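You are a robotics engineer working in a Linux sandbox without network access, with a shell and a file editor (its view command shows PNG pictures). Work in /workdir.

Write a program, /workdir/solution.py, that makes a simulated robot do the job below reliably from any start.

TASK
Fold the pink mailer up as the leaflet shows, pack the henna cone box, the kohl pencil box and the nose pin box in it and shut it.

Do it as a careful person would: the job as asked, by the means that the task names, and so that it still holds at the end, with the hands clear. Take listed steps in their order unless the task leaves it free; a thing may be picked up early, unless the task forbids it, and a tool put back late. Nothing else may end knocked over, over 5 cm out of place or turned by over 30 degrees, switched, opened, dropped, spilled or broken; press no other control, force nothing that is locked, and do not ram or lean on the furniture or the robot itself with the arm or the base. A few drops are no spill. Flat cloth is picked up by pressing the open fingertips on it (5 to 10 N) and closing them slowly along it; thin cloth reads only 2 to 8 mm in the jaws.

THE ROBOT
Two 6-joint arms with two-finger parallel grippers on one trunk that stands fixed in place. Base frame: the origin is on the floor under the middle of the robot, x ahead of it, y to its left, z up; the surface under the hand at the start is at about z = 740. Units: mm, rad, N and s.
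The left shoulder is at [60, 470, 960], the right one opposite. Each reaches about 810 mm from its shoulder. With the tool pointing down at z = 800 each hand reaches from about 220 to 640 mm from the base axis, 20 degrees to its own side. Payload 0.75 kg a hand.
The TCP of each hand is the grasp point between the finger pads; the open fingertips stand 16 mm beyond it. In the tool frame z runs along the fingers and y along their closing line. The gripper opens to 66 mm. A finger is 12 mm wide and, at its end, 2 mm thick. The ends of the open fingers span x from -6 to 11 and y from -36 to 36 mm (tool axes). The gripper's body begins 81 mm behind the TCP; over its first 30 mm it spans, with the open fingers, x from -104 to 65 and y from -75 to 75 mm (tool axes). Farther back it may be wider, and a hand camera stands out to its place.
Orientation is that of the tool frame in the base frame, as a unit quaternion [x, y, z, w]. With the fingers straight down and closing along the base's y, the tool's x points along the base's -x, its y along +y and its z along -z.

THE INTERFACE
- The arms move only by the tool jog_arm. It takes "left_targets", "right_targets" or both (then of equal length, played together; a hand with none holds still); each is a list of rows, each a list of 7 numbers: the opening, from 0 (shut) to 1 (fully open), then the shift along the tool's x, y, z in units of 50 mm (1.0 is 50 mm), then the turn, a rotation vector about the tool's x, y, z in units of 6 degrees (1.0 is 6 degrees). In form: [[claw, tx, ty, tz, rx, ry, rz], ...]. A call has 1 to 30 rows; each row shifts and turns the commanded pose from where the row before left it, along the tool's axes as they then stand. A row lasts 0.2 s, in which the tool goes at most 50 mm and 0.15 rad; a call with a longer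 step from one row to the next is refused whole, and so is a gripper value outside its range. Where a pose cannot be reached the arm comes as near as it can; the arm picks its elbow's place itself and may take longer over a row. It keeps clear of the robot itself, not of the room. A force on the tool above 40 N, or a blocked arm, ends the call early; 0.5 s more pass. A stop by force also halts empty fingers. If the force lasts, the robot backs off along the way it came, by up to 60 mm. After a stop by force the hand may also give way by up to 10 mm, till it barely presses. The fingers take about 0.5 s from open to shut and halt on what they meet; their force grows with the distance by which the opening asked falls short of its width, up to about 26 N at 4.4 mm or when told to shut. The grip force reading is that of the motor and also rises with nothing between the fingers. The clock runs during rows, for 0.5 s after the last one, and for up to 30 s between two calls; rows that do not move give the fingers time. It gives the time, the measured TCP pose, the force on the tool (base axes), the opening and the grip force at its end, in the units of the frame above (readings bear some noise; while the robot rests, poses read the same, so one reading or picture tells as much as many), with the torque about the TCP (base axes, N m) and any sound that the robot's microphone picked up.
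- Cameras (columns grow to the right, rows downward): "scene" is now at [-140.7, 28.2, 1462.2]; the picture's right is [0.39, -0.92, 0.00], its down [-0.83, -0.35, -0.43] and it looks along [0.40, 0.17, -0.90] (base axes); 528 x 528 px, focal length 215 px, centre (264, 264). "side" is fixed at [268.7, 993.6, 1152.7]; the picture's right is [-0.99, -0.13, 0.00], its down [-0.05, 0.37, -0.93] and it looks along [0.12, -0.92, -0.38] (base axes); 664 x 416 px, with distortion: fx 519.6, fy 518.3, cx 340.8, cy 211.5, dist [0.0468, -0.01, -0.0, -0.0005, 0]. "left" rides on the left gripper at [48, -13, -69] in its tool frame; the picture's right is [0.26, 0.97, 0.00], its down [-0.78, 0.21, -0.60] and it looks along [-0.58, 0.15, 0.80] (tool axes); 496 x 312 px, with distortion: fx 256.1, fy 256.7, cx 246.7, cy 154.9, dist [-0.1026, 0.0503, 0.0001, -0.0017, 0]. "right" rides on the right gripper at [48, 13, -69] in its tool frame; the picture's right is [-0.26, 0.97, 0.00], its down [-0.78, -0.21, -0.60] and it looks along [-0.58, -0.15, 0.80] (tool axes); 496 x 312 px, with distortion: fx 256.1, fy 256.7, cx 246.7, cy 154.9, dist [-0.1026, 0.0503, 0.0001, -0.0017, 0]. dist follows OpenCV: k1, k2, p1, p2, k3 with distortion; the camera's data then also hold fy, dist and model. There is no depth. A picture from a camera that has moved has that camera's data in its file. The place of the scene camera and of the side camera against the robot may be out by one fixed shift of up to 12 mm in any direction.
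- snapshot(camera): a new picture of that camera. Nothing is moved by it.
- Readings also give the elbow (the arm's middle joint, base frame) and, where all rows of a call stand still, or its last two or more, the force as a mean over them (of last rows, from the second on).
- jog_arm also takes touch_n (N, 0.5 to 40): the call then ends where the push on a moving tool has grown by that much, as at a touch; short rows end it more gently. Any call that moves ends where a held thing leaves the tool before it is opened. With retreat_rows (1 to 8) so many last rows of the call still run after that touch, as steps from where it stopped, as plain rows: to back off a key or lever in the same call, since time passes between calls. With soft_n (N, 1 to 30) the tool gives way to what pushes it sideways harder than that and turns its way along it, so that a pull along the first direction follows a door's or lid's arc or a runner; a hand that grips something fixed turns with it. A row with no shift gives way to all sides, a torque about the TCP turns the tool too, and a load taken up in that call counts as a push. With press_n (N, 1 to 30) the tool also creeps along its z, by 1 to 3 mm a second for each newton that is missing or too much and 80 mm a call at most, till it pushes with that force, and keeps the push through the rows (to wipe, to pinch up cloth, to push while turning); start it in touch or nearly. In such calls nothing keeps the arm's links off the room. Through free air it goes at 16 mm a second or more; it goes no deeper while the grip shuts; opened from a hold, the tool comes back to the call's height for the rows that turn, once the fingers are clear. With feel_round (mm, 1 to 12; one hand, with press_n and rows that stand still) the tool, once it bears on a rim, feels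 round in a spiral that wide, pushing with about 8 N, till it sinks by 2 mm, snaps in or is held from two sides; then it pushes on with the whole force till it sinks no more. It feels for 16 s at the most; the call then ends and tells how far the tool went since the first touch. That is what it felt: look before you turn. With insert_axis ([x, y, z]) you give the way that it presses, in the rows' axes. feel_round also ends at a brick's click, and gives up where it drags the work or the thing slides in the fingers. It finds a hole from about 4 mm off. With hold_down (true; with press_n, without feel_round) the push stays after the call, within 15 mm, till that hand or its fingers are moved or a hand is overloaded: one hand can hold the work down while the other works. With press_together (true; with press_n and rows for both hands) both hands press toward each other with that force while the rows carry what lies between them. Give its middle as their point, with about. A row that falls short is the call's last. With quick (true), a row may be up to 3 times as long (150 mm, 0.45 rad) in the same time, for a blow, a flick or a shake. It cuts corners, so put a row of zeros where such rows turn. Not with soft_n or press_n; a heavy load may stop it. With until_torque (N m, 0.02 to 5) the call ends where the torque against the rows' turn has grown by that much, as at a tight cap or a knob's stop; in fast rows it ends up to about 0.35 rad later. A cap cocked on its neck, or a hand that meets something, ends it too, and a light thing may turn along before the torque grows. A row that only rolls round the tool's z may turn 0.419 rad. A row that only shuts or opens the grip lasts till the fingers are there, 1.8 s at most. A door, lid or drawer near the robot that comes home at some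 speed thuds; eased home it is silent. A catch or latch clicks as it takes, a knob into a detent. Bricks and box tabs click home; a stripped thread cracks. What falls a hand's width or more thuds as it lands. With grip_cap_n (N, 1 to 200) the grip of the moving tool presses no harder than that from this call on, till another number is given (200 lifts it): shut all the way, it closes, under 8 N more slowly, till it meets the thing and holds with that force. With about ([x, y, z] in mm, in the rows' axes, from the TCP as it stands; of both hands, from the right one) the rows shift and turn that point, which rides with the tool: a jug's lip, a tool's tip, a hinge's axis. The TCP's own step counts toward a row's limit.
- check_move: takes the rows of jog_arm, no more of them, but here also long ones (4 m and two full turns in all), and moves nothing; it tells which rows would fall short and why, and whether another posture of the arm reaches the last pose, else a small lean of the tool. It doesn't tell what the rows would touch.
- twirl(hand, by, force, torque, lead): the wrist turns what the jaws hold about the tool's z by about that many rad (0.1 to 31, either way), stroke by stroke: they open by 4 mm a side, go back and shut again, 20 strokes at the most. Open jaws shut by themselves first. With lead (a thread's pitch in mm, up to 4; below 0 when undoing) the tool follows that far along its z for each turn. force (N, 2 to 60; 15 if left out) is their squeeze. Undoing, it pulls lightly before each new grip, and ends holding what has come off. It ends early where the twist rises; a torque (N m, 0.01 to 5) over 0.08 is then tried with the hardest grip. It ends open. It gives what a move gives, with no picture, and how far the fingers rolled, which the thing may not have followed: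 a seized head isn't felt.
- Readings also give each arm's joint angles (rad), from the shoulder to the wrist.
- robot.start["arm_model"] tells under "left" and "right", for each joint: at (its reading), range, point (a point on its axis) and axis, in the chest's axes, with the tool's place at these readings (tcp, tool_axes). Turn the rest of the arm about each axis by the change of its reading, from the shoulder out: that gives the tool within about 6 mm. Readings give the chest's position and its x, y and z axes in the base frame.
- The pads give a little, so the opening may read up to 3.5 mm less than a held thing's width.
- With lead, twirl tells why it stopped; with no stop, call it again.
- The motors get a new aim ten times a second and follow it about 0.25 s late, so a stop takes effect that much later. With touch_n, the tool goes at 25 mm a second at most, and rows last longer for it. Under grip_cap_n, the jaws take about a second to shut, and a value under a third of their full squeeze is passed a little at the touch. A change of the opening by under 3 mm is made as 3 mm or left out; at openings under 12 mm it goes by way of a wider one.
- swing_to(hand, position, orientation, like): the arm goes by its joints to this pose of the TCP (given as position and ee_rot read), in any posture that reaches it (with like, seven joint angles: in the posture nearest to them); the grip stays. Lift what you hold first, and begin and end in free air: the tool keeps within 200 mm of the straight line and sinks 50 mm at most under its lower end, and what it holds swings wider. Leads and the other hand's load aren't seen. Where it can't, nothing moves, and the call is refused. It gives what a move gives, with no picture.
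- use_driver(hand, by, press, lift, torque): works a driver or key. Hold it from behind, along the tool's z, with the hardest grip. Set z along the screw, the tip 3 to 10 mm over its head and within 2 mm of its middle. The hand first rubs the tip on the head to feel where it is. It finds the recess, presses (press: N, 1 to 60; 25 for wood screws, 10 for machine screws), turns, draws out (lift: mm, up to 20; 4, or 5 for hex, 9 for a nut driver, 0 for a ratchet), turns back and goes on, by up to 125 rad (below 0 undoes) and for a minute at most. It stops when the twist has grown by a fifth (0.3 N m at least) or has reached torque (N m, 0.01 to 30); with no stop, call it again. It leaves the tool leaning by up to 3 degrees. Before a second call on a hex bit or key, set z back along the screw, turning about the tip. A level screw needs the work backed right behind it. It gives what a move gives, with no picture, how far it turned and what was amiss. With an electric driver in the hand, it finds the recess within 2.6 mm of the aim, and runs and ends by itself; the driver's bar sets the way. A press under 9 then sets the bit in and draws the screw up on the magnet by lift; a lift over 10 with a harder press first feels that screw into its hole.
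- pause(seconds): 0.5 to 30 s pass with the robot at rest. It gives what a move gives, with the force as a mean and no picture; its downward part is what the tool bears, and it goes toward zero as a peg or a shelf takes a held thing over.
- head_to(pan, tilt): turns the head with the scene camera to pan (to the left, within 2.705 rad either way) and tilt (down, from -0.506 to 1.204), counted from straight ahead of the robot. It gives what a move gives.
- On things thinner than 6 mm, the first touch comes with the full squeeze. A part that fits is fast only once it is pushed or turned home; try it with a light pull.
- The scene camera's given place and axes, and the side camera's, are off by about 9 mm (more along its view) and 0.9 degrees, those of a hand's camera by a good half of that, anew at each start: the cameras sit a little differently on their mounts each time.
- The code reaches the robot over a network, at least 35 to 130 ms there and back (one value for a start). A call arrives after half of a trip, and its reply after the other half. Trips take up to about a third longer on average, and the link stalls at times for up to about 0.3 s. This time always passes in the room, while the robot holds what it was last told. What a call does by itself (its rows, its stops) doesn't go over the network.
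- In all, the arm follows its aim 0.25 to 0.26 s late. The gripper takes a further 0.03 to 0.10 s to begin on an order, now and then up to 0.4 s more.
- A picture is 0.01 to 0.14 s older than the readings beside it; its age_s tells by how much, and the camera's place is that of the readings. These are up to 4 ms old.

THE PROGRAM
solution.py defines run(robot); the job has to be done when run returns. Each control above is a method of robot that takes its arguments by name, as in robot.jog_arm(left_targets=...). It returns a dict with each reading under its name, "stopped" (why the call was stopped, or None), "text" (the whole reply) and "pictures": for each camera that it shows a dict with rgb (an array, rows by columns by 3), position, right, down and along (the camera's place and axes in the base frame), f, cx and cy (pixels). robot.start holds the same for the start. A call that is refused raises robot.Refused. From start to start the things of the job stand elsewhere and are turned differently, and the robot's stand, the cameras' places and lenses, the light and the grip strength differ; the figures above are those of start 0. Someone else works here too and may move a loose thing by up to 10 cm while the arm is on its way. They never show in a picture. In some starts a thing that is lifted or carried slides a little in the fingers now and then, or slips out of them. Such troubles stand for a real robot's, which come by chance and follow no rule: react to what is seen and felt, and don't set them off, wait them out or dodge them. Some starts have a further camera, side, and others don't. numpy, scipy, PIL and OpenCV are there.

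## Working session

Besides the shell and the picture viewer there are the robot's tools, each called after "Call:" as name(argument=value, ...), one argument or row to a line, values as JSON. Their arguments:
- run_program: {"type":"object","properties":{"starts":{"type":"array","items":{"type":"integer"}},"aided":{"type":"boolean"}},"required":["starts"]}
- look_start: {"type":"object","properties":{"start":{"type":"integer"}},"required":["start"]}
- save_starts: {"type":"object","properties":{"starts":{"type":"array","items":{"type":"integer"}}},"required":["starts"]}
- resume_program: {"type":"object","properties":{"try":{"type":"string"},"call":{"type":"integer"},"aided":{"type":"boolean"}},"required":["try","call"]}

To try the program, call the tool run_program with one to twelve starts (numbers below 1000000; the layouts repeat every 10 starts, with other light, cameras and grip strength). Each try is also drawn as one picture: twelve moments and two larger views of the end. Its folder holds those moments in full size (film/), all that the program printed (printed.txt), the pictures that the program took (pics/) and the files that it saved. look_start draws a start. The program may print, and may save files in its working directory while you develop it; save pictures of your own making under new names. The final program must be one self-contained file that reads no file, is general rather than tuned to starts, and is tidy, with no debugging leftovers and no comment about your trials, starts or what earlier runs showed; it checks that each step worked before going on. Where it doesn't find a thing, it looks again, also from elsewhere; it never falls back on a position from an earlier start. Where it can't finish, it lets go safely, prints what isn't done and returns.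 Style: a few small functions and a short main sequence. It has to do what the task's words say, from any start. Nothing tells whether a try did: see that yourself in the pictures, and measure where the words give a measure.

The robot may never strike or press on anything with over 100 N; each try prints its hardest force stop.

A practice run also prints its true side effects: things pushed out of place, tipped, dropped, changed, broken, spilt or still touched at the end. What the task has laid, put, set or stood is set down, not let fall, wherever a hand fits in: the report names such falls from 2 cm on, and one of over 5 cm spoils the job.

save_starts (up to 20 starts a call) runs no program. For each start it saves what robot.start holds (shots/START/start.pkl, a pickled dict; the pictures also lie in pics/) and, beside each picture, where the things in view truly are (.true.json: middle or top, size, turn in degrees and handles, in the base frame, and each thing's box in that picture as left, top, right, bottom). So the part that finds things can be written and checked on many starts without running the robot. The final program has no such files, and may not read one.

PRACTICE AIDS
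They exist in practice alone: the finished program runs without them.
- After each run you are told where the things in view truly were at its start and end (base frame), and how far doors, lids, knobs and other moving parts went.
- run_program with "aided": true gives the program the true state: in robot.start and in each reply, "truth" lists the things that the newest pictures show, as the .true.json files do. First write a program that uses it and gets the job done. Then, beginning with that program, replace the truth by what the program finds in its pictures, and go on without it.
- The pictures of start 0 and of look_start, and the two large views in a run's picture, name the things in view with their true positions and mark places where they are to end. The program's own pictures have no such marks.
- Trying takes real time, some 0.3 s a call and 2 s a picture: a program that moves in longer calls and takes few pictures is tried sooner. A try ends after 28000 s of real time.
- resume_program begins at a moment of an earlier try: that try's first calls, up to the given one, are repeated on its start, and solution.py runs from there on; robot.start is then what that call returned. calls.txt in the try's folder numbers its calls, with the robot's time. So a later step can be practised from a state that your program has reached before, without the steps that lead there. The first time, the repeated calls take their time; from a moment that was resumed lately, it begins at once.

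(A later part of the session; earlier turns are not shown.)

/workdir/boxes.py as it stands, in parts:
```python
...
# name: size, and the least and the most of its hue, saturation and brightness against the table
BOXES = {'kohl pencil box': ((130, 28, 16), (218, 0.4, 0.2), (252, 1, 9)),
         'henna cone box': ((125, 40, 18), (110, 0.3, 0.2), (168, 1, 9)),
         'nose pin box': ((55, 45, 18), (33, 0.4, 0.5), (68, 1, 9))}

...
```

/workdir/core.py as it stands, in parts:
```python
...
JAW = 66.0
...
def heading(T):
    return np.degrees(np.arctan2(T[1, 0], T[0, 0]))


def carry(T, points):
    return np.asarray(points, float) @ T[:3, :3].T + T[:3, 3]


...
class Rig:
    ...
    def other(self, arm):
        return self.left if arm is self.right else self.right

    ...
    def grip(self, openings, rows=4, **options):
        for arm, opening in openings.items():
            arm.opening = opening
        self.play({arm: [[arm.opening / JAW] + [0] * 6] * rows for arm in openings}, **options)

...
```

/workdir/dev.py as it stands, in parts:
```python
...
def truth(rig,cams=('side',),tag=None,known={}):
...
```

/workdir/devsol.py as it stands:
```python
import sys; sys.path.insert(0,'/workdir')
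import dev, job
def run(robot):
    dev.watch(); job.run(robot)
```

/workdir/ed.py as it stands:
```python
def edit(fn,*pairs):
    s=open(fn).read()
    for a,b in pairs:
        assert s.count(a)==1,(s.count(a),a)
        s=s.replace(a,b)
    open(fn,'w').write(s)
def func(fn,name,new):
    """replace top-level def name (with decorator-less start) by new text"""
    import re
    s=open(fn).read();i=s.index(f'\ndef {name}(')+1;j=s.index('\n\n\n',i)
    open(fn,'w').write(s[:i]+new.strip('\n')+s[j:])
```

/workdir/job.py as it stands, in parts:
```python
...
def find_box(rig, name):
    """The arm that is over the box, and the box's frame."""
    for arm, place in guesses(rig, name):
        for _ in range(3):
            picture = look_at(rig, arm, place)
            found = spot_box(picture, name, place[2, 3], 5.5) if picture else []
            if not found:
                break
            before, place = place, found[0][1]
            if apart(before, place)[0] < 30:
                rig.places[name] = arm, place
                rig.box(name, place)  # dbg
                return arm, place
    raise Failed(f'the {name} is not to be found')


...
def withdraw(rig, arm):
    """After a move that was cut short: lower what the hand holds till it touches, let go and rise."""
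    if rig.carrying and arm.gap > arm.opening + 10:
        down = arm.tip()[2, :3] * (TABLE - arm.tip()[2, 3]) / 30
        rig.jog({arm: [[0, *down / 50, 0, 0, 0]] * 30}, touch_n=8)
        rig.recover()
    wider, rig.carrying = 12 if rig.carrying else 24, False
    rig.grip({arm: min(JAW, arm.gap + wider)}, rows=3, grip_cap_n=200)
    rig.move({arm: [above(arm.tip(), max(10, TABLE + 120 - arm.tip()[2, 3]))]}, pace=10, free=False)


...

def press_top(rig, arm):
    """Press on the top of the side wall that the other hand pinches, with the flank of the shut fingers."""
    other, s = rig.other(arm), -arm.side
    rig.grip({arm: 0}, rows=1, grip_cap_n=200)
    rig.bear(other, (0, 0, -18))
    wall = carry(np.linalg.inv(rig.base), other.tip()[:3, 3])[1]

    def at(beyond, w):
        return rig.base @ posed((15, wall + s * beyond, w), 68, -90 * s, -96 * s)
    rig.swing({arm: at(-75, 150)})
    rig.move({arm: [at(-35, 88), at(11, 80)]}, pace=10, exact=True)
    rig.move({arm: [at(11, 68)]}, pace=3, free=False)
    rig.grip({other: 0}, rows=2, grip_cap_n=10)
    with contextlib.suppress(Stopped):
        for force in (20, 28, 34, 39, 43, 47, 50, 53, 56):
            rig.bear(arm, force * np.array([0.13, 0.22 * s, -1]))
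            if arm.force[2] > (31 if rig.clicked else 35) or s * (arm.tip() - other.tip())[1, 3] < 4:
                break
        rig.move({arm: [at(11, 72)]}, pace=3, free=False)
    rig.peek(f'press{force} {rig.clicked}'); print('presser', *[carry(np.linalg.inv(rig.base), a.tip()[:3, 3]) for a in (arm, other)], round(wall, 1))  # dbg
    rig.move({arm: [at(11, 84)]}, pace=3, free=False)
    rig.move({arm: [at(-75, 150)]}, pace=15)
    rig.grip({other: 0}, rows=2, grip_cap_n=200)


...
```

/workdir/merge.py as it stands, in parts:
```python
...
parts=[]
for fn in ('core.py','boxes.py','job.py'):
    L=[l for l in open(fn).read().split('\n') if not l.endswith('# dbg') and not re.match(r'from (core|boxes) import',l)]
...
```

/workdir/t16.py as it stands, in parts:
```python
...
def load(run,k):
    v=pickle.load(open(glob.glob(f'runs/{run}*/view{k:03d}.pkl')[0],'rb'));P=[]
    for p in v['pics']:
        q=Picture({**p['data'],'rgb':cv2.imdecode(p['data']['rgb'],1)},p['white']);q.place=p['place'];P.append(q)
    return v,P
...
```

```bash
cd /workdir && python - <<'EOF'
from dev import *
import glob
for d in sorted(glob.glob('runs/08[56]*/state_pack.pkl')):
    c,s=pickle.load(open(d,'rb'));T=s['T']
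    import types
    r=types.SimpleNamespace();B,A=truth(r,(),known=T)
    print(d[5:16],*[f"{n[:4]} {carry(np.linalg.inv(B),T[n]['centre'])} {round((T[n]['yaw']-heading(B))%180-90)} t{T[n]['tilt']}" for n in ('kohl pencil box','henna cone box','nose pin box') if n in T and B is not None],
      '|',*[f"{carry(np.linalg.inv(s['base']),p[1][:3,3])[:2]}" for p in s['places'].values()])
EOF
ls -la --time-style=full-iso runs/086_start*/state_get_ready.pkl runs/086_start*/film.png | awk '{print $7,$9}' | cut -c1-8,19-
```

```text
085_start30 kohl [ 0.  1. 11.] 0 t0 henn [-3.  0. 28.] -1 t0 nose [ 2. -2. 46.] -2 t0 | [ 0.1 -5.8] [5.3 4.2] [ 2.6 -4. ]
085_start34 kohl [-3.  1. 11.] 0 t0 henn [ 2.  2. 28.] 0 t0 nose [-1. -3. 46.] 0 t0 | [-3.8 -3.3] [3.8 9.5] [-0.  -2.7]
085_start36 kohl [-2.5 -2.2 11. ] -1 t0 henn [-0.4 -0.3 28. ] -1 t0 nose [ 2.5 -3.3 46. ] 0 t0 | [ 0.8 -4.3] [1.2 7.8] [ 0.7 -2.2]
085_start37 kohl [ 0.  -1.6 11. ] 0 t0 henn [-2.   4.4 28. ] -1 t0 nose [ 0.   1.4 46. ] 1 t0 | [-0.9 -5.3] [-0.4 11.3] [-0.5  0.8]
085_start39 kohl [-1.  -6.3 11. ] 1 t0 henn [ 1.   0.7 28. ] -1 t0 nose [-1.   0.7 46. ] 1 t0 | [  3.6 -10.7] [1.7 0.4] [1.3 1.2]
085_start42 kohl [-1.6 -6.7 11. ] 0 t0 henn [-1.6  1.3 28. ] -3 t0 nose [-0.6  1.3 46. ] 2 t0 | [  0.2 -10.9] [0.4 6.8] [1.2 0.7]
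086_start40 kohl [-1.6 -1.  11. ] 0 t0 henn [-5.5  3.1 28. ] -1 t0 nose [ 0.4 -0.  46. ] -1 t0 | [-1.  -4.8] [-1.   3.9] [-1.  -0.4]
086_start41 kohl [-2.6 -2.2 11. ] 0 t0 henn [-0.5  3.7 28. ] -2 t0 nose [-1.6 -3.3 46. ] 1 t0 | [3.9 0.1] [1.5 5.1] [ 0.5 -4. ]
086_start43 kohl [-2.4 -0.7 11. ] 1 t0 henn [-2.4  2.3 28. ] 0 t0 nose [-2.4 -2.7 46. ] -1 t0 | [-2.  -6.4] [6.4 6.6] [-3.8 -5.6]
086_start46 kohl [-2.  -2.7 11. ] 0 t0 henn [-2.   5.3 28. ] -1 t0 nose [ 1.   0.3 46. ] 0 t0 | [-1.1 -5.5] [-0.3  9.8] [2.1 0.3]
086_start47 kohl [-1.   1.9 11. ] -1 t0 henn [-1.   1.9 28. ] -1 t0 nose [ 0.   1.9 46. ] 0 t0 | [-1.4 -1.8] [1.6 7. ] [0.9 0.2]
086_start49 kohl [-1.1 -2.  11. ] 0 t0 henn [-2.9  3.1 28. ] 0 t0 nose [-1.2 -4.  46. ] 1 t0 | [ 3.3 -6.1] [5.5 8.1] [-0.1 -5.4]
086_start52 kohl [-1.6 -2.7 11. ] 0 t0 henn [-0.6  1.3 28. ] -1 t0 nose [-1.5  3.3 46. ] 0 t0 | [-1.  -7.5] [1.5 3.6] [2.5 5.7]
00:00:00 runs/086_start40/film.png
15:06:35 runs/086_start40/state_get_ready.pkl
00:00:00 runs/086_start41/film.png
15:06:56 runs/086_start41/state_get_ready.pkl
00:00:00 runs/086_start43/film.png
15:06:59 runs/086_start43/state_get_ready.pkl
00:00:00 runs/086_start44/film.png
15:07:08 runs/086_start44/state_get_ready.pkl
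00:00:00 runs/086_start45/film.png
15:06:40 runs/086_start45/state_get_ready.pkl
00:00:00 runs/086_start46/film.png
15:06:55 runs/086_start46/state_get_ready.pkl
00:00:00 runs/086_start47/film.png
15:07:05 runs/086_start47/state_get_ready.pkl
00:00:00 runs/086_start48/film.png
15:06:32 runs/086_start48/state_get_ready.pkl
00:00:00 runs/086_start49/film.png
15:06:39 runs/086_start49/state_get_ready.pkl
00:00:00 runs/086_start52/film.png
15:06:55 runs/086_start52/state_get_ready.pkl
```

```bash
cd /workdir && ls -la --time-style=full-iso runs/086_start*/trace.txt | awk '{print $7,$9}' | cut -c1-8,19- | tr '\n' ' '; nproc; uptime
```

```text
15:54:54 runs/086_start40/trace.txt 16:05:03 runs/086_start41/trace.txt 15:59:34 runs/086_start43/trace.txt 15:35:53 runs/086_start44/trace.txt 15:37:01 runs/086_start45/trace.txt 16:00:37 runs/086_start46/trace.txt 15:58:35 runs/086_start47/trace.txt 15:44:54 runs/086_start48/trace.txt 16:03:53 runs/086_start49/trace.txt 15:59:14 runs/086_start52/trace.txt 2
 19:54:58 up 12:51,  0 users,  load average: 0.12, 0.07, 0.02
```

```bash
cd /workdir && python - <<'EOF'
from ed import *
edit('job.py',
('def press_top(rig, arm):','def press_top(rig, arm, most=35):'),
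('(31 if rig.clicked else 35)','(31 if rig.clicked else most)'),
('''    for _ in range(3):
        press_top(rig, rig.other(arm))
''','''    for most in (35, 42, 42):
        press_top(rig, rig.other(arm), most)
'''),
('''    wider, rig.carrying = 12 if rig.carrying else 24, False
    rig.grip({arm: min(JAW, arm.gap + wider)}, rows=3, grip_cap_n=200)
''','''    opening, rig.carrying = min(JAW, arm.gap + 12) if rig.carrying else JAW, False
    rig.grip({arm: opening}, rows=3, grip_cap_n=200)
'''))
edit('boxes.py',("""BOXES = {'kohl pencil box': ((130, 28, 16), (218, 0.4, 0.2), (252, 1, 9)),
         'henna cone box': ((125, 40, 18), (110, 0.3, 0.2), (168, 1, 9)),
""","""BOXES = {'henna cone box': ((125, 40, 18), (110, 0.3, 0.2), (168, 1, 9)),
         'kohl pencil box': ((130, 28, 16), (218, 0.4, 0.2), (252, 1, 9)),
"""))
EOF
python dry.py front ear kink crease_side close; cp job.py job_087.py; cp core.py core_087.py; cp devsol.py solution.py
```

```text
kink
front
fold_front_earL
fold_back_earL
crease_sideL
close+latchL
fold_front_earR
fold_back_earR
crease_sideR
close+latchR
```

Call:
run_program(
  starts=[44,45,48,50,51,53,54,55,56,57,58,59],
  aided=true,
)

```text
start 44: the program ran to its end; ended at 2142 s after 1252 calls; force stops 0; side effects: none; picture: runs/087_start44/film.png
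truly, at the start (base frame, mm): pink mailer middle [342.0, 54.0, 741.0], turned -75.0 degrees; henna cone box middle [564.0, 334.0, 749.0], turned -67.0 degrees; pink mailer inside top [345.0, 55.0, 743.0], turned -75.0 degrees; kohl pencil box middle [605.0, -302.0, 748.0], turned -153.0 degrees; nose pin box middle [474.0, -277.0, 749.0], turned -56.0 degrees; pink mailer right inner wall middle [392.0, -138.0, 741.0], turned to 0.0 degrees (shut 90.0, open 0.0); pink mailer right wall top middle [383.0, -105.0, 741.0], turned to 0.0 degrees (shut 90.0, open 0.0); pink mailer right front ear middle [288.0, -84.0, 741.0], turned to -0.0 degrees (shut 90.0, open 0.0); pink mailer right outer wall middle [374.0, -72.0, 741.0], turned to -0.0 degrees (shut 90.0, open 0.0); pink mailer left outer wall middle [309.0, 180.0, 741.0], turned to -0.0 degrees (shut 90.0, open 0.0); pink mailer left back ear middle [395.0, 192.0, 741.0], turned to 0.0 degrees (shut 90.0, open 0.0); pink mailer left wall top middle [300.0, 214.0, 741.0], turned to 0.0 degrees (shut 90.0, open 0.0); pink mailer back wall middle [427.0, 76.0, 741.0], turned to -0.0 degrees (shut 90.0, open 0.0); pink mailer left front ear middle [227.0, 149.0, 741.0], turned to -0.0 degrees (shut 90.0, open 0.0); pink mailer front wall middle [257.0, 32.0, 741.0], turned to 0.0 degrees (shut 90.0, open 0.0); pink mailer left inner wall middle [291.0, 247.0, 741.0], turned to 0.0 degrees (shut 90.0, open 0.0)
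truly, at the end (base frame, mm): pink mailer left wall top middle [375.0, 113.0, 804.0], turned to 91.0 degrees (shut 90.0, open 0.0); pink mailer right wall top middle [374.0, -77.0, 804.0], turned to 91.0 degrees (shut 90.0, open 0.0); pink mailer left outer wall middle [375.0, 116.0, 773.0], turned to 89.6 degrees (shut 90.0, open 0.0); pink mailer left lid wing middle [376.0, 104.0, 779.0], turned to 91.6 degrees (shut 90.0, open 0.0); pink mailer right outer wall middle [374.0, -81.0, 773.0], turned to 89.6 degrees (shut 90.0, open 0.0); pink mailer left inner wall middle [375.0, 109.0, 773.0], turned to 88.3 degrees (shut 90.0, open 0.0); pink mailer right lid wing middle [375.0, -69.0, 779.0], turned to 90.5 degrees (shut 90.0, open 0.0); pink mailer right inner wall middle [374.0, -74.0, 773.0], turned to 88.3 degrees (shut 90.0, open 0.0); pink mailer lid middle [375.0, 18.0, 802.0], turned to 91.2 degrees (shut 90.0, open 0.0); scrap tray middle [373.0, -470.0, 751.0], turned -90.0 degrees; pink mailer front wall middle [317.0, 18.0, 773.0], turned to 89.2 degrees (shut 90.0, open 0.0); pink mailer tuck flap middle [320.0, 18.0, 772.0], turned to 88.4 degrees (shut 90.0, open 0.0); pink mailer back wall middle [430.0, 17.0, 773.0], turned to 91.1 degrees (shut 90.0, open 0.0); pierced copper dome middle [493.0, -500.0, 769.0], turned 90.0 degrees; clay guard ring middle [493.0, -600.0, 749.0], turned 90.0 degrees
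truly, parts that move: pink mailer right inner wall turns from 90 (shut) to 0 (open) degrees: 0 at the start, 0 to 139.9 on the way, 88.3 at the end; pink mailer right wall top turns from 90 (shut) to 0 (open) degrees: 0 at the start, -2.4 to 94.8 on the way, 91 at the end; pink mailer right front ear turns from 90 (shut) to 0 (open) degrees: -0 at the start, -17.8 to 147.8 on the way, 89.5 at the end; pink mailer right outer wall turns from 90 (shut) to 0 (open) degrees: -0 at the start, -0 to 90.5 on the way, 89.6 at the end; pink mailer left outer wall turns from 90 (shut) to 0 (open) degrees: -0 at the start, -0 to 92.4 on the way, 89.6 at the end; pink mailer left back ear turns from 90 (shut) to 0 (open) degrees: 0 at the start, 0 to 155.8 on the way, 89.5 at the end; pink mailer left wall top turns from 90 (shut) to 0 (open) degrees: 0 at the start, -4 to 94 on the way, 91 at the end; pink mailer back wall turns from 90 (shut) to 0 (open) degrees: -0 at the start, -0 to 91.2 on the way, 91.1 at the end
The mailer is folded, packed and shut.

start 45: the program ran to its end; ended at 2161 s after 1262 calls; force stops 0; side effects: none; picture: runs/087_start45/film.png
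truly, at the start (base frame, mm): pink mailer middle [317.0, 130.0, 741.0], turned -60.0 degrees; henna cone box middle [349.0, 485.0, 749.0], turned 52.0 degrees; pink mailer inside top [320.0, 132.0, 743.0], turned -60.0 degrees; kohl pencil box middle [323.0, -151.0, 748.0], turned 146.0 degrees; nose pin box middle [515.0, -154.0, 749.0], turned -10.0 degrees; pink mailer right front ear middle [302.0, -17.0, 741.0], turned to -0.0 degrees (shut 90.0, open 0.0); pink mailer right outer wall middle [382.0, 17.0, 741.0], turned to -0.0 degrees (shut 90.0, open 0.0); pink mailer right wall top middle [399.0, -13.0, 741.0], turned to 0.0 degrees (shut 90.0, open 0.0); pink mailer right inner wall middle [416.0, -43.0, 741.0], turned to 0.0 degrees (shut 90.0, open 0.0); pink mailer left lid wing middle [414.0, 312.0, 741.0], turned to 0.0 degrees (shut 90.0, open 0.0); pink mailer front wall middle [241.0, 86.0, 741.0], turned to 0.0 degrees (shut 90.0, open 0.0); pink mailer left back ear middle [332.0, 277.0, 741.0], turned to 0.0 degrees (shut 90.0, open 0.0); pink mailer tuck flap middle [540.0, 258.0, 741.0], turned to -0.0 degrees (shut 90.0, open 0.0); pink mailer lid middle [468.0, 217.0, 741.0], turned to -0.0 degrees (shut 90.0, open 0.0); pink mailer right back ear middle [452.0, 69.0, 741.0], turned to 0.0 degrees (shut 90.0, open 0.0); pink mailer back wall middle [393.0, 174.0, 741.0], turned to -0.0 degrees (shut 90.0, open 0.0)
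truly, at the end (base frame, mm): pink mailer left wall top middle [362.0, 109.0, 804.0], turned to 91.6 degrees (shut 90.0, open 0.0); scrap tray middle [373.0, -320.0, 751.0], turned -90.0 degrees; pink mailer right wall top middle [361.0, -81.0, 804.0], turned to 91.3 degrees (shut 90.0, open 0.0); pink mailer left outer wall middle [362.0, 113.0, 773.0], turned to 89.6 degrees (shut 90.0, open 0.0); pink mailer right outer wall middle [361.0, -85.0, 773.0], turned to 89.6 degrees (shut 90.0, open 0.0); pink mailer left lid wing middle [363.0, 101.0, 779.0], turned to 89.9 degrees (shut 90.0, open 0.0); pink mailer left inner wall middle [362.0, 105.0, 773.0], turned to 87.7 degrees (shut 90.0, open 0.0); pink mailer right lid wing middle [362.0, -73.0, 779.0], turned to 90.9 degrees (shut 90.0, open 0.0); pink mailer right inner wall middle [361.0, -77.0, 773.0], turned to 88.0 degrees (shut 90.0, open 0.0); pierced copper dome middle [493.0, -350.0, 769.0], turned 90.0 degrees; pink mailer lid middle [362.0, 14.0, 802.0], turned to 91.2 degrees (shut 90.0, open 0.0); pink mailer front wall middle [305.0, 14.0, 773.0], turned to 89.3 degrees (shut 90.0, open 0.0); pink mailer tuck flap middle [308.0, 14.0, 772.0], turned to 88.3 degrees (shut 90.0, open 0.0); clay guard ring middle [493.0, -450.0, 749.0], turned 90.0 degrees; pink mailer back wall middle [417.0, 14.0, 773.0], turned to 91.1 degrees (shut 90.0, open 0.0); incense burner middle [373.0, -550.0, 771.0], turned -90.0 degrees
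truly, parts that move: pink mailer right front ear turns from 90 (shut) to 0 (open) degrees: -0 at the start, -12.2 to 144.9 on the way, 89.5 at the end; pink mailer right outer wall turns from 90 (shut) to 0 (open) degrees: -0 at the start, -0.1 to 90.5 on the way, 89.6 at the end; pink mailer right wall top turns from 90 (shut) to 0 (open) degrees: 0 at the start, -5.3 to 94.4 on the way, 91.3 at the end; pink mailer right inner wall turns from 90 (shut) to 0 (open) degrees: 0 at the start, 0 to 138.6 on the way, 88 at the end; pink mailer left lid wing turns from 90 (shut) to 0 (open) degrees: 0 at the start, 0 to 156.1 on the way, 89.9 at the end; pink mailer front wall turns from 90 (shut) to 0 (open) degrees: 0 at the start, 0 to 140.8 on the way, 89.3 at the end; pink mailer left back ear turns from 90 (shut) to 0 (open) degrees: 0 at the start, 0 to 152.2 on the way, 89.5 at the end; pink mailer tuck flap turns from 90 (shut) to 0 (open) degrees: -0 at the start, -0 to 111.3 on the way, 88.3 at the end
The mailer is folded, packed and shut.

start 48: the program ran to its end; ended at 2388 s after 1441 calls; force stops 1, the hardest at 40 N; side effects: none; picture: runs/087_start48/film.png
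truly, at the start (base frame, mm): pink mailer middle [354.0, 17.0, 741.0], turned -116.0 degrees; henna cone box middle [606.0, 277.0, 749.0], turned -106.0 degrees; pink mailer inside top [358.0, 15.0, 743.0], turned -116.0 degrees; kohl pencil box middle [584.0, -280.0, 748.0], turned -86.0 degrees; nose pin box middle [356.0, -233.0, 749.0], turned -170.0 degrees; pink mailer right back ear middle [379.0, -129.0, 741.0], turned to 0.0 degrees (shut 90.0, open 0.0); pink mailer right inner wall middle [266.0, -162.0, 741.0], turned to 0.0 degrees (shut 90.0, open 0.0); pink mailer right wall top middle [281.0, -131.0, 741.0], turned to 0.0 degrees (shut 90.0, open 0.0); pink mailer right lid wing middle [462.0, -159.0, 741.0], turned to 0.0 degrees (shut 90.0, open 0.0); pink mailer right outer wall middle [297.0, -100.0, 741.0], turned to -0.0 degrees (shut 90.0, open 0.0); pink mailer left front ear middle [329.0, 163.0, 741.0], turned to -0.0 degrees (shut 90.0, open 0.0); pink mailer left outer wall middle [412.0, 134.0, 741.0], turned to -0.0 degrees (shut 90.0, open 0.0); pink mailer front wall middle [275.0, 56.0, 741.0], turned to 0.0 degrees (shut 90.0, open 0.0); pink mailer back wall middle [433.0, -22.0, 741.0], turned to -0.0 degrees (shut 90.0, open 0.0); pink mailer left wall top middle [427.0, 165.0, 741.0], turned to 0.0 degrees (shut 90.0, open 0.0); pink mailer right front ear middle [223.0, -52.0, 741.0], turned to -0.0 degrees (shut 90.0, open 0.0)
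truly, at the end (base frame, mm): pink mailer left wall top middle [362.0, 111.0, 804.0], turned to 90.6 degrees (shut 90.0, open 0.0); pink mailer right wall top middle [362.0, -79.0, 804.0], turned to 92.4 degrees (shut 90.0, open 0.0); pink mailer left outer wall middle [362.0, 114.0, 773.0], turned to 89.6 degrees (shut 90.0, open 0.0); pink mailer right outer wall middle [362.0, -83.0, 773.0], turned to 89.6 degrees (shut 90.0, open 0.0); pink mailer left lid wing middle [363.0, 103.0, 779.0], turned to 90.6 degrees (shut 90.0, open 0.0); pink mailer left inner wall middle [362.0, 107.0, 773.0], turned to 88.8 degrees (shut 90.0, open 0.0); pink mailer right lid wing middle [363.0, -71.0, 779.0], turned to 90.0 degrees (shut 90.0, open 0.0); pink mailer right inner wall middle [362.0, -76.0, 773.0], turned to 87.0 degrees (shut 90.0, open 0.0); pink mailer lid middle [363.0, 16.0, 802.0], turned to 91.3 degrees (shut 90.0, open 0.0); scrap tray middle [423.0, -470.0, 751.0], turned -90.0 degrees; pink mailer front wall middle [305.0, 16.0, 773.0], turned to 89.3 degrees (shut 90.0, open 0.0); pink mailer tuck flap middle [308.0, 16.0, 772.0], turned to 88.2 degrees (shut 90.0, open 0.0); pink mailer back wall middle [418.0, 16.0, 773.0], turned to 91.0 degrees (shut 90.0, open 0.0); pierced copper dome middle [543.0, -500.0, 769.0], turned 90.0 degrees
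truly, parts that move: pink mailer right back ear turns from 90 (shut) to 0 (open) degrees: 0 at the start, 0 to 158.4 on the way, 89.5 at the end; pink mailer right inner wall turns from 90 (shut) to 0 (open) degrees: 0 at the start, 0 to 136.4 on the way, 87 at the end; pink mailer right wall top turns from 90 (shut) to 0 (open) degrees: 0 at the start, -3.4 to 95 on the way, 92.4 at the end; pink mailer right lid wing turns from 90 (shut) to 0 (open) degrees: 0 at the start, 0 to 156.7 on the way, 90 at the end; pink mailer right outer wall turns from 90 (shut) to 0 (open) degrees: -0 at the start, -0 to 90.5 on the way, 89.6 at the end; pink mailer left front ear turns from 90 (shut) to 0 (open) degrees: -0 at the start, -16.2 to 146.6 on the way, 89.5 at the end; pink mailer left outer wall turns from 90 (shut) to 0 (open) degrees: -0 at the start, -0 to 92.1 on the way, 89.6 at the end; pink mailer front wall turns from 90 (shut) to 0 (open) degrees: 0 at the start, 0 to 142.3 on the way, 89.3 at the end
The mailer is folded, packed and shut.

start 50: the program ran to its end; ended at 1966 s after 1179 calls; force stops 0; side effects: none; picture: runs/087_start50/film.png
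truly, at the start (base frame, mm): pink mailer middle [354.0, 168.0, 741.0], turned -71.0 degrees; henna cone box middle [319.0, 473.0, 749.0], turned 151.0 degrees; pink mailer inside top [357.0, 169.0, 743.0], turned -71.0 degrees; kohl pencil box middle [429.0, -138.0, 748.0], turned -61.0 degrees; nose pin box middle [543.0, -104.0, 749.0], turned -55.0 degrees; pink mailer right inner wall middle [417.0, -21.0, 741.0], turned to 0.0 degrees (shut 90.0, open 0.0); pink mailer right wall top middle [406.0, 12.0, 741.0], turned to 0.0 degrees (shut 90.0, open 0.0); pink mailer right front ear middle [310.0, 27.0, 741.0], turned to -0.0 degrees (shut 90.0, open 0.0); pink mailer right outer wall middle [395.0, 45.0, 741.0], turned to -0.0 degrees (shut 90.0, open 0.0); pink mailer right back ear middle [474.0, 82.0, 741.0], turned to 0.0 degrees (shut 90.0, open 0.0); pink mailer left back ear middle [397.0, 309.0, 741.0], turned to 0.0 degrees (shut 90.0, open 0.0); pink mailer front wall middle [270.0, 140.0, 741.0], turned to 0.0 degrees (shut 90.0, open 0.0); pink mailer left lid wing middle [484.0, 328.0, 741.0], turned to 0.0 degrees (shut 90.0, open 0.0); pink mailer left wall top middle [301.0, 324.0, 741.0], turned to 0.0 degrees (shut 90.0, open 0.0); pink mailer left outer wall middle [312.0, 291.0, 741.0], turned to -0.0 degrees (shut 90.0, open 0.0); pink mailer left inner wall middle [290.0, 357.0, 741.0], turned to 0.0 degrees (shut 90.0, open 0.0)
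truly, at the end (base frame, mm): scrap tray middle [373.0, -320.0, 751.0], turned -90.0 degrees; pink mailer left wall top middle [372.0, 114.0, 804.0], turned to 91.3 degrees (shut 90.0, open 0.0); pink mailer right wall top middle [373.0, -77.0, 804.0], turned to 93.0 degrees (shut 90.0, open 0.0); pink mailer left outer wall middle [372.0, 117.0, 773.0], turned to 89.6 degrees (shut 90.0, open 0.0); pink mailer right outer wall middle [373.0, -80.0, 773.0], turned to 89.6 degrees (shut 90.0, open 0.0); pink mailer left lid wing middle [374.0, 106.0, 779.0], turned to 89.0 degrees (shut 90.0, open 0.0); pink mailer right lid wing middle [374.0, -68.0, 779.0], turned to 90.3 degrees (shut 90.0, open 0.0); pink mailer left inner wall middle [372.0, 110.0, 773.0], turned to 88.1 degrees (shut 90.0, open 0.0); pink mailer right inner wall middle [373.0, -73.0, 773.0], turned to 86.4 degrees (shut 90.0, open 0.0); pierced copper dome middle [493.0, -350.0, 769.0], turned 90.0 degrees; pink mailer lid middle [373.0, 19.0, 802.0], turned to 91.4 degrees (shut 90.0, open 0.0); pink mailer front wall middle [316.0, 18.0, 773.0], turned to 89.3 degrees (shut 90.0, open 0.0); pink mailer tuck flap middle [319.0, 18.0, 772.0], turned to 88.1 degrees (shut 90.0, open 0.0); clay guard ring middle [493.0, -450.0, 749.0], turned 90.0 degrees; pink mailer back wall middle [429.0, 19.0, 773.0], turned to 91.0 degrees (shut 90.0, open 0.0); incense burner middle [373.0, -550.0, 771.0], turned -90.0 degrees
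truly, parts that move: pink mailer right inner wall turns from 90 (shut) to 0 (open) degrees: 0 at the start, 0 to 137.6 on the way, 86.4 at the end; pink mailer right wall top turns from 90 (shut) to 0 (open) degrees: 0 at the start, -4.4 to 94.9 on the way, 93 at the end; pink mailer right front ear turns from 90 (shut) to 0 (open) degrees: -0 at the start, -13.6 to 145.8 on the way, 89.5 at the end; pink mailer right outer wall turns from 90 (shut) to 0 (open) degrees: -0 at the start, -0 to 90.5 on the way, 89.6 at the end; pink mailer right back ear turns from 90 (shut) to 0 (open) degrees: 0 at the start, 0 to 156.7 on the way, 89.5 at the end; pink mailer left back ear turns from 90 (shut) to 0 (open) degrees: 0 at the start, 0 to 154.4 on the way, 89.5 at the end; pink mailer front wall turns from 90 (shut) to 0 (open) degrees: 0 at the start, 0 to 141.5 on the way, 89.3 at the end; pink mailer left lid wing turns from 90 (shut) to 0 (open) degrees: 0 at the start, 0 to 155.7 on the way, 89 at the end
The mailer is folded, packed and shut.

start 51: the program ran to its end; ended at 1991 s after 1214 calls; force stops 0; side effects: none; picture: runs/087_start51/film.png
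truly, at the start (base frame, mm): pink mailer middle [310.0, 72.0, 741.0], turned -54.0 degrees; henna cone box middle [597.0, 389.0, 749.0], turned 56.0 degrees; pink mailer inside top [313.0, 75.0, 743.0], turned -54.0 degrees; kohl pencil box middle [447.0, -253.0, 748.0], turned 32.0 degrees; nose pin box middle [592.0, -83.0, 749.0], turned -147.0 degrees; pink mailer left lid wing middle [385.0, 265.0, 741.0], turned to 0.0 degrees (shut 90.0, open 0.0); pink mailer lid middle [450.0, 176.0, 741.0], turned to -0.0 degrees (shut 90.0, open 0.0); pink mailer tuck flap middle [517.0, 224.0, 741.0], turned to -0.0 degrees (shut 90.0, open 0.0); pink mailer left back ear middle [309.0, 220.0, 741.0], turned to 0.0 degrees (shut 90.0, open 0.0); pink mailer back wall middle [381.0, 125.0, 741.0], turned to -0.0 degrees (shut 90.0, open 0.0); pink mailer right front ear middle [310.0, -76.0, 741.0], turned to -0.0 degrees (shut 90.0, open 0.0); pink mailer right lid wing middle [516.0, 87.0, 741.0], turned to 0.0 degrees (shut 90.0, open 0.0); pink mailer right wall top middle [407.0, -61.0, 741.0], turned to 0.0 degrees (shut 90.0, open 0.0); pink mailer right inner wall middle [427.0, -88.0, 741.0], turned to 0.0 degrees (shut 90.0, open 0.0); pink mailer right outer wall middle [386.0, -32.0, 741.0], turned to -0.0 degrees (shut 90.0, open 0.0); pink mailer left outer wall middle [233.0, 177.0, 741.0], turned to -0.0 degrees (shut 90.0, open 0.0)
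truly, at the end (base frame, mm): pink mailer left wall top middle [365.0, 116.0, 804.0], turned to 91.0 degrees (shut 90.0, open 0.0); pink mailer right wall top middle [364.0, -74.0, 804.0], turned to 92.9 degrees (shut 90.0, open 0.0); pink mailer left outer wall middle [365.0, 119.0, 773.0], turned to 89.6 degrees (shut 90.0, open 0.0); pink mailer left lid wing middle [366.0, 108.0, 779.0], turned to 89.8 degrees (shut 90.0, open 0.0); pink mailer right outer wall middle [364.0, -78.0, 773.0], turned to 89.6 degrees (shut 90.0, open 0.0); pink mailer left inner wall middle [365.0, 112.0, 773.0], turned to 88.4 degrees (shut 90.0, open 0.0); pink mailer right lid wing middle [366.0, -66.0, 779.0], turned to 90.8 degrees (shut 90.0, open 0.0); pink mailer right inner wall middle [365.0, -70.0, 773.0], turned to 86.4 degrees (shut 90.0, open 0.0); scrap tray middle [373.0, -420.0, 751.0], turned -90.0 degrees; pink mailer lid middle [365.0, 21.0, 802.0], turned to 91.3 degrees (shut 90.0, open 0.0); pierced copper dome middle [493.0, -450.0, 769.0], turned 90.0 degrees; pink mailer front wall middle [308.0, 21.0, 773.0], turned to 89.3 degrees (shut 90.0, open 0.0); pink mailer tuck flap middle [311.0, 21.0, 772.0], turned to 88.3 degrees (shut 90.0, open 0.0); pink mailer back wall middle [421.0, 21.0, 773.0], turned to 91.1 degrees (shut 90.0, open 0.0); clay guard ring middle [493.0, -550.0, 749.0], turned 90.0 degrees
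truly, parts that move: pink mailer left lid wing turns from 90 (shut) to 0 (open) degrees: 0 at the start, 0 to 155.7 on the way, 89.8 at the end; pink mailer lid turns from 90 (shut) to 0 (open) degrees: -0 at the start, -97.3 to 91.4 on the way, 91.3 at the end; pink mailer tuck flap turns from 90 (shut) to 0 (open) degrees: -0 at the start, -0 to 111.9 on the way, 88.3 at the end; pink mailer left back ear turns from 90 (shut) to 0 (open) degrees: 0 at the start, 0 to 154.8 on the way, 89.5 at the end; pink mailer back wall turns from 90 (shut) to 0 (open) degrees: -0 at the start, -0 to 91.2 on the way, 91.1 at the end; pink mailer right front ear turns from 90 (shut) to 0 (open) degrees: -0 at the start, -14.1 to 143.7 on the way, 89.5 at the end; pink mailer right lid wing turns from 90 (shut) to 0 (open) degrees: 0 at the start, 0 to 157.7 on the way, 90.8 at the end; pink mailer right wall top turns from 90 (shut) to 0 (open) degrees: 0 at the start, -1.2 to 94.9 on the way, 92.9 at the end
The mailer is folded, packed and shut.

start 53: the program ran to its end; ended at 2030 s after 1188 calls; force stops 0; side effects: none; picture: runs/087_start53/film.png
truly, at the start (base frame, mm): pink mailer middle [340.0, -124.0, 741.0], turned -73.0 degrees; henna cone box middle [592.0, 347.0, 749.0], turned 103.0 degrees; pink mailer inside top [344.0, -123.0, 743.0], turned -73.0 degrees; kohl pencil box middle [602.0, -350.0, 748.0], turned -88.0 degrees; nose pin box middle [503.0, -296.0, 749.0], turned 0.0 degrees; pink mailer right inner wall middle [400.0, -314.0, 741.0], turned to 0.0 degrees (shut 90.0, open 0.0); pink mailer right wall top middle [389.0, -281.0, 741.0], turned to 0.0 degrees (shut 90.0, open 0.0); pink mailer right back ear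 middle [459.0, -212.0, 741.0], turned to 0.0 degrees (shut 90.0, open 0.0); pink mailer right outer wall middle [379.0, -248.0, 741.0], turned to -0.0 degrees (shut 90.0, open 0.0); pink mailer right lid wing middle [540.0, -177.0, 741.0], turned to 0.0 degrees (shut 90.0, open 0.0); scrap tray middle [423.0, -470.0, 751.0], turned -90.0 degrees; pink mailer right front ear middle [293.0, -264.0, 741.0], turned to -0.0 degrees (shut 90.0, open 0.0); pink mailer back wall middle [424.0, -98.0, 741.0], turned to -0.0 degrees (shut 90.0, open 0.0); pierced copper dome middle [543.0, -500.0, 769.0], turned 90.0 degrees; pink mailer left wall top middle [290.0, 33.0, 741.0], turned to 0.0 degrees (shut 90.0, open 0.0); pink mailer left inner wall middle [280.0, 66.0, 741.0], turned to 0.0 degrees (shut 90.0, open 0.0)
truly, at the end (base frame, mm): pink mailer left wall top middle [363.0, 113.0, 804.0], turned to 91.6 degrees (shut 90.0, open 0.0); pink mailer right wall top middle [361.0, -77.0, 804.0], turned to 92.9 degrees (shut 90.0, open 0.0); pink mailer left outer wall middle [363.0, 117.0, 773.0], turned to 89.6 degrees (shut 90.0, open 0.0); pink mailer left lid wing middle [364.0, 105.0, 779.0], turned to 90.0 degrees (shut 90.0, open 0.0); pink mailer right outer wall middle [361.0, -80.0, 773.0], turned to 89.6 degrees (shut 90.0, open 0.0); pink mailer left inner wall middle [363.0, 109.0, 773.0], turned to 87.7 degrees (shut 90.0, open 0.0); pink mailer right lid wing middle [362.0, -69.0, 779.0], turned to 90.7 degrees (shut 90.0, open 0.0); pink mailer right inner wall middle [361.0, -73.0, 773.0], turned to 86.4 degrees (shut 90.0, open 0.0); pink mailer lid middle [363.0, 18.0, 802.0], turned to 91.2 degrees (shut 90.0, open 0.0); scrap tray middle [423.0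, -470.0, 751.0], turned -90.0 degrees; pink mailer front wall middle [305.0, 19.0, 773.0], turned to 89.2 degrees (shut 90.0, open 0.0); pink mailer tuck flap middle [308.0, 19.0, 772.0], turned to 88.4 degrees (shut 90.0, open 0.0); pink mailer back wall middle [418.0, 17.0, 773.0], turned to 91.1 degrees (shut 90.0, open 0.0); pierced copper dome middle [543.0, -500.0, 769.0], turned 90.0 degrees
truly, parts that move: pink mailer right inner wall turns from 90 (shut) to 0 (open) degrees: 0 at the start, -1.5 to 136.2 on the way, 86.4 at the end; pink mailer right wall top turns from 90 (shut) to 0 (open) degrees: 0 at the start, 0 to 95 on the way, 92.9 at the end; pink mailer right back ear turns from 90 (shut) to 0 (open) degrees: 0 at the start, 0 to 155.1 on the way, 89.5 at the end; pink mailer right outer wall turns from 90 (shut) to 0 (open) degrees: -0 at the start, -0 to 90.5 on the way, 89.6 at the end; pink mailer right lid wing turns from 90 (shut) to 0 (open) degrees: 0 at the start, 0 to 157.2 on the way, 90.7 at the end; pink mailer right front ear turns from 90 (shut) to 0 (open) degrees: -0 at the start, -19.5 to 141.2 on the way, 89.5 at the end; pink mailer back wall turns from 90 (shut) to 0 (open) degrees: -0 at the start, -0 to 91.2 on the way, 91.1 at the end; pink mailer left wall top turns from 90 (shut) to 0 (open) degrees: 0 at the start, -3.7 to 94 on the way, 91.6 at the end
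The mailer is folded, packed and shut.

start 54: the program ran to its end; ended at 1960 s after 1132 calls; force stops 0; side effects: none; picture: runs/087_start54/film.png
truly, at the start (base frame, mm): pink mailer middle [342.0, 54.0, 741.0], turned -75.0 degrees; henna cone box middle [564.0, 334.0, 749.0], turned -67.0 degrees; pink mailer inside top [345.0, 55.0, 743.0], turned -75.0 degrees; kohl pencil box middle [605.0, -302.0, 748.0], turned -153.0 degrees; nose pin box middle [474.0, -277.0, 749.0], turned -56.0 degrees; pink mailer left outer wall middle [309.0, 180.0, 741.0], turned to -0.0 degrees (shut 90.0, open 0.0); pink mailer left wall top middle [300.0, 214.0, 741.0], turned to 0.0 degrees (shut 90.0, open 0.0); pink mailer left back ear middle [395.0, 192.0, 741.0], turned to 0.0 degrees (shut 90.0, open 0.0); pink mailer left front ear middle [227.0, 149.0, 741.0], turned to -0.0 degrees (shut 90.0, open 0.0); pink mailer left inner wall middle [291.0, 247.0, 741.0], turned to 0.0 degrees (shut 90.0, open 0.0); pink mailer back wall middle [427.0, 76.0, 741.0], turned to -0.0 degrees (shut 90.0, open 0.0); pink mailer front wall middle [257.0, 32.0, 741.0], turned to 0.0 degrees (shut 90.0, open 0.0); pink mailer left lid wing middle [483.0, 205.0, 741.0], turned to 0.0 degrees (shut 90.0, open 0.0); pink mailer right front ear middle [288.0, -84.0, 741.0], turned to -0.0 degrees (shut 90.0, open 0.0); pink mailer lid middle [510.0, 98.0, 741.0], turned to -0.0 degrees (shut 90.0, open 0.0); pink mailer right wall top middle [383.0, -105.0, 741.0], turned to 0.0 degrees (shut 90.0, open 0.0)
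truly, at the end (base frame, mm): pink mailer left wall top middle [386.0, 113.0, 804.0], turned to 91.0 degrees (shut 90.0, open 0.0); pink mailer right wall top middle [382.0, -78.0, 804.0], turned to 93.2 degrees (shut 90.0, open 0.0); pink mailer left outer wall middle [386.0, 116.0, 773.0], turned to 89.6 degrees (shut 90.0, open 0.0); pink mailer left lid wing middle [387.0, 105.0, 779.0], turned to 90.0 degrees (shut 90.0, open 0.0); pink mailer left inner wall middle [386.0, 109.0, 773.0], turned to 88.4 degrees (shut 90.0, open 0.0); pink mailer right outer wall middle [382.0, -81.0, 773.0], turned to 89.6 degrees (shut 90.0, open 0.0); pink mailer right lid wing middle [384.0, -69.0, 779.0], turned to 91.4 degrees (shut 90.0, open 0.0); pink mailer right inner wall middle [383.0, -74.0, 773.0], turned to 86.2 degrees (shut 90.0, open 0.0); pink mailer lid middle [385.0, 18.0, 802.0], turned to 91.3 degrees (shut 90.0, open 0.0); scrap tray middle [373.0, -470.0, 751.0], turned -90.0 degrees; pink mailer front wall middle [327.0, 19.0, 773.0], turned to 89.3 degrees (shut 90.0, open 0.0); pink mailer tuck flap middle [330.0, 19.0, 772.0], turned to 88.3 degrees (shut 90.0, open 0.0); pink mailer back wall middle [440.0, 17.0, 773.0], turned to 91.1 degrees (shut 90.0, open 0.0); pierced copper dome middle [493.0, -500.0, 769.0], turned 90.0 degrees; clay guard ring middle [493.0, -600.0, 749.0], turned 90.0 degrees
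truly, parts that move: pink mailer left outer wall turns from 90 (shut) to 0 (open) degrees: -0 at the start, -0 to 94.7 on the way, 89.6 at the end; pink mailer left wall top turns from 90 (shut) to 0 (open) degrees: 0 at the start, -3.5 to 94.3 on the way, 91 at the end; pink mailer left back ear turns from 90 (shut) to 0 (open) degrees: 0 at the start, 0 to 159.8 on the way, 89.5 at the end; pink mailer left front ear turns from 90 (shut) to 0 (open) degrees: -0 at the start, -14.7 to 146.6 on the way, 89.5 at the end; pink mailer left inner wall turns from 90 (shut) to 0 (open) degrees: 0 at the start, 0 to 136.8 on the way, 88.4 at the end; pink mailer back wall turns from 90 (shut) to 0 (open) degrees: -0 at the start, -0 to 91.2 on the way, 91.1 at the end; pink mailer front wall turns from 90 (shut) to 0 (open) degrees: 0 at the start, 0 to 142 on the way, 89.3 at the end; pink mailer left lid wing turns from 90 (shut) to 0 (open) degrees: 0 at the start, 0 to 156 on the way, 90 at the end
The mailer is folded, packed and shut.

start 55: the program ran to its end; ended at 2008 s after 1174 calls; force stops 0; side effects: none; picture: runs/087_start55/film.png
truly, at the start (base frame, mm): pink mailer middle [317.0, 130.0, 741.0], turned -60.0 degrees; henna cone box middle [349.0, 485.0, 749.0], turned 52.0 degrees; pink mailer inside top [321.0, 132.0, 743.0], turned -60.0 degrees; kohl pencil box middle [323.0, -151.0, 748.0], turned 146.0 degrees; nose pin box middle [515.0, -154.0, 749.0], turned -10.0 degrees; pink mailer right front ear middle [302.0, -18.0, 741.0], turned to -0.0 degrees (shut 90.0, open 0.0); pink mailer right wall top middle [399.0, -13.0, 741.0], turned to 0.0 degrees (shut 90.0, open 0.0); pink mailer right inner wall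 middle [416.0, -43.0, 741.0], turned to 0.0 degrees (shut 90.0, open 0.0); pink mailer right outer wall middle [382.0, 17.0, 741.0], turned to -0.0 degrees (shut 90.0, open 0.0); pink mailer left back ear middle [333.0, 277.0, 741.0], turned to 0.0 degrees (shut 90.0, open 0.0); pink mailer left outer wall middle [252.0, 242.0, 741.0], turned to -0.0 degrees (shut 90.0, open 0.0); pink mailer back wall middle [394.0, 174.0, 741.0], turned to -0.0 degrees (shut 90.0, open 0.0); pink mailer left lid wing middle [414.0, 312.0, 741.0], turned to 0.0 degrees (shut 90.0, open 0.0); pink mailer left wall top middle [235.0, 273.0, 741.0], turned to 0.0 degrees (shut 90.0, open 0.0); pink mailer right back ear middle [452.0, 69.0, 741.0], turned to 0.0 degrees (shut 90.0, open 0.0); pink mailer lid middle [468.0, 216.0, 741.0], turned to -0.0 degrees (shut 90.0, open 0.0)
truly, at the end (base frame, mm): pink mailer left wall top middle [354.0, 114.0, 804.0], turned to 92.3 degrees (shut 90.0, open 0.0); scrap tray middle [373.0, -320.0, 751.0], turned -90.0 degrees; pink mailer right wall top middle [346.0, -76.0, 804.0], turned to 92.5 degrees (shut 90.0, open 0.0); pink mailer left outer wall middle [354.0, 118.0, 773.0], turned to 89.6 degrees (shut 90.0, open 0.0); pink mailer left lid wing middle [354.0, 106.0, 779.0], turned to 90.9 degrees (shut 90.0, open 0.0); pink mailer left inner wall middle [353.0, 111.0, 773.0], turned to 87.0 degrees (shut 90.0, open 0.0); pink mailer right outer wall middle [345.0, -79.0, 773.0], turned to 89.6 degrees (shut 90.0, open 0.0); pink mailer right lid wing middle [347.0, -68.0, 779.0], turned to 89.0 degrees (shut 90.0, open 0.0); pink mailer right inner wall middle [346.0, -72.0, 773.0], turned to 86.8 degrees (shut 90.0, open 0.0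); pierced copper dome middle [493.0, -350.0, 769.0], turned 90.0 degrees; pink mailer lid middle [350.0, 19.0, 802.0], turned to 91.2 degrees (shut 90.0, open 0.0); pink mailer front wall middle [293.0, 22.0, 773.0], turned to 89.2 degrees (shut 90.0, open 0.0); pink mailer tuck flap middle [296.0, 21.0, 772.0], turned to 88.4 degrees (shut 90.0, open 0.0); pink mailer back wall middle [405.0, 17.0, 773.0], turned to 91.2 degrees (shut 90.0, open 0.0); clay guard ring middle [493.0, -450.0, 749.0], turned 90.0 degrees; incense burner middle [373.0, -550.0, 771.0], turned -90.0 degrees
truly, parts that move: pink mailer right front ear turns from 90 (shut) to 0 (open) degrees: -0 at the start, -18.7 to 142.4 on the way, 89.5 at the end; pink mailer right wall top turns from 90 (shut) to 0 (open) degrees: 0 at the start, -2.6 to 95 on the way, 92.5 at the end; pink mailer right inner wall turns from 90 (shut) to 0 (open) degrees: 0 at the start, 0 to 139.2 on the way, 86.8 at the end; pink mailer right outer wall turns from 90 (shut) to 0 (open) degrees: -0 at the start, -0 to 90.5 on the way, 89.6 at the end; pink mailer left back ear turns from 90 (shut) to 0 (open) degrees: 0 at the start, 0 to 155.5 on the way, 89.5 at the end; pink mailer left outer wall turns from 90 (shut) to 0 (open) degrees: -0 at the start, -0 to 93.1 on the way, 89.6 at the end; pink mailer back wall turns from 90 (shut) to 0 (open) degrees: -0 at the start, -0 to 91.2 on the way, 91.2 at the end; pink mailer left lid wing turns from 90 (shut) to 0 (open) degrees: 0 at the start, 0 to 157.8 on the way, 90.9 at the end
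The mailer is folded, packed and shut.

start 56: the program ran to its end; ended at 2160 s after 1290 calls; force stops 0; side effects: none; picture: runs/087_start56/film.png
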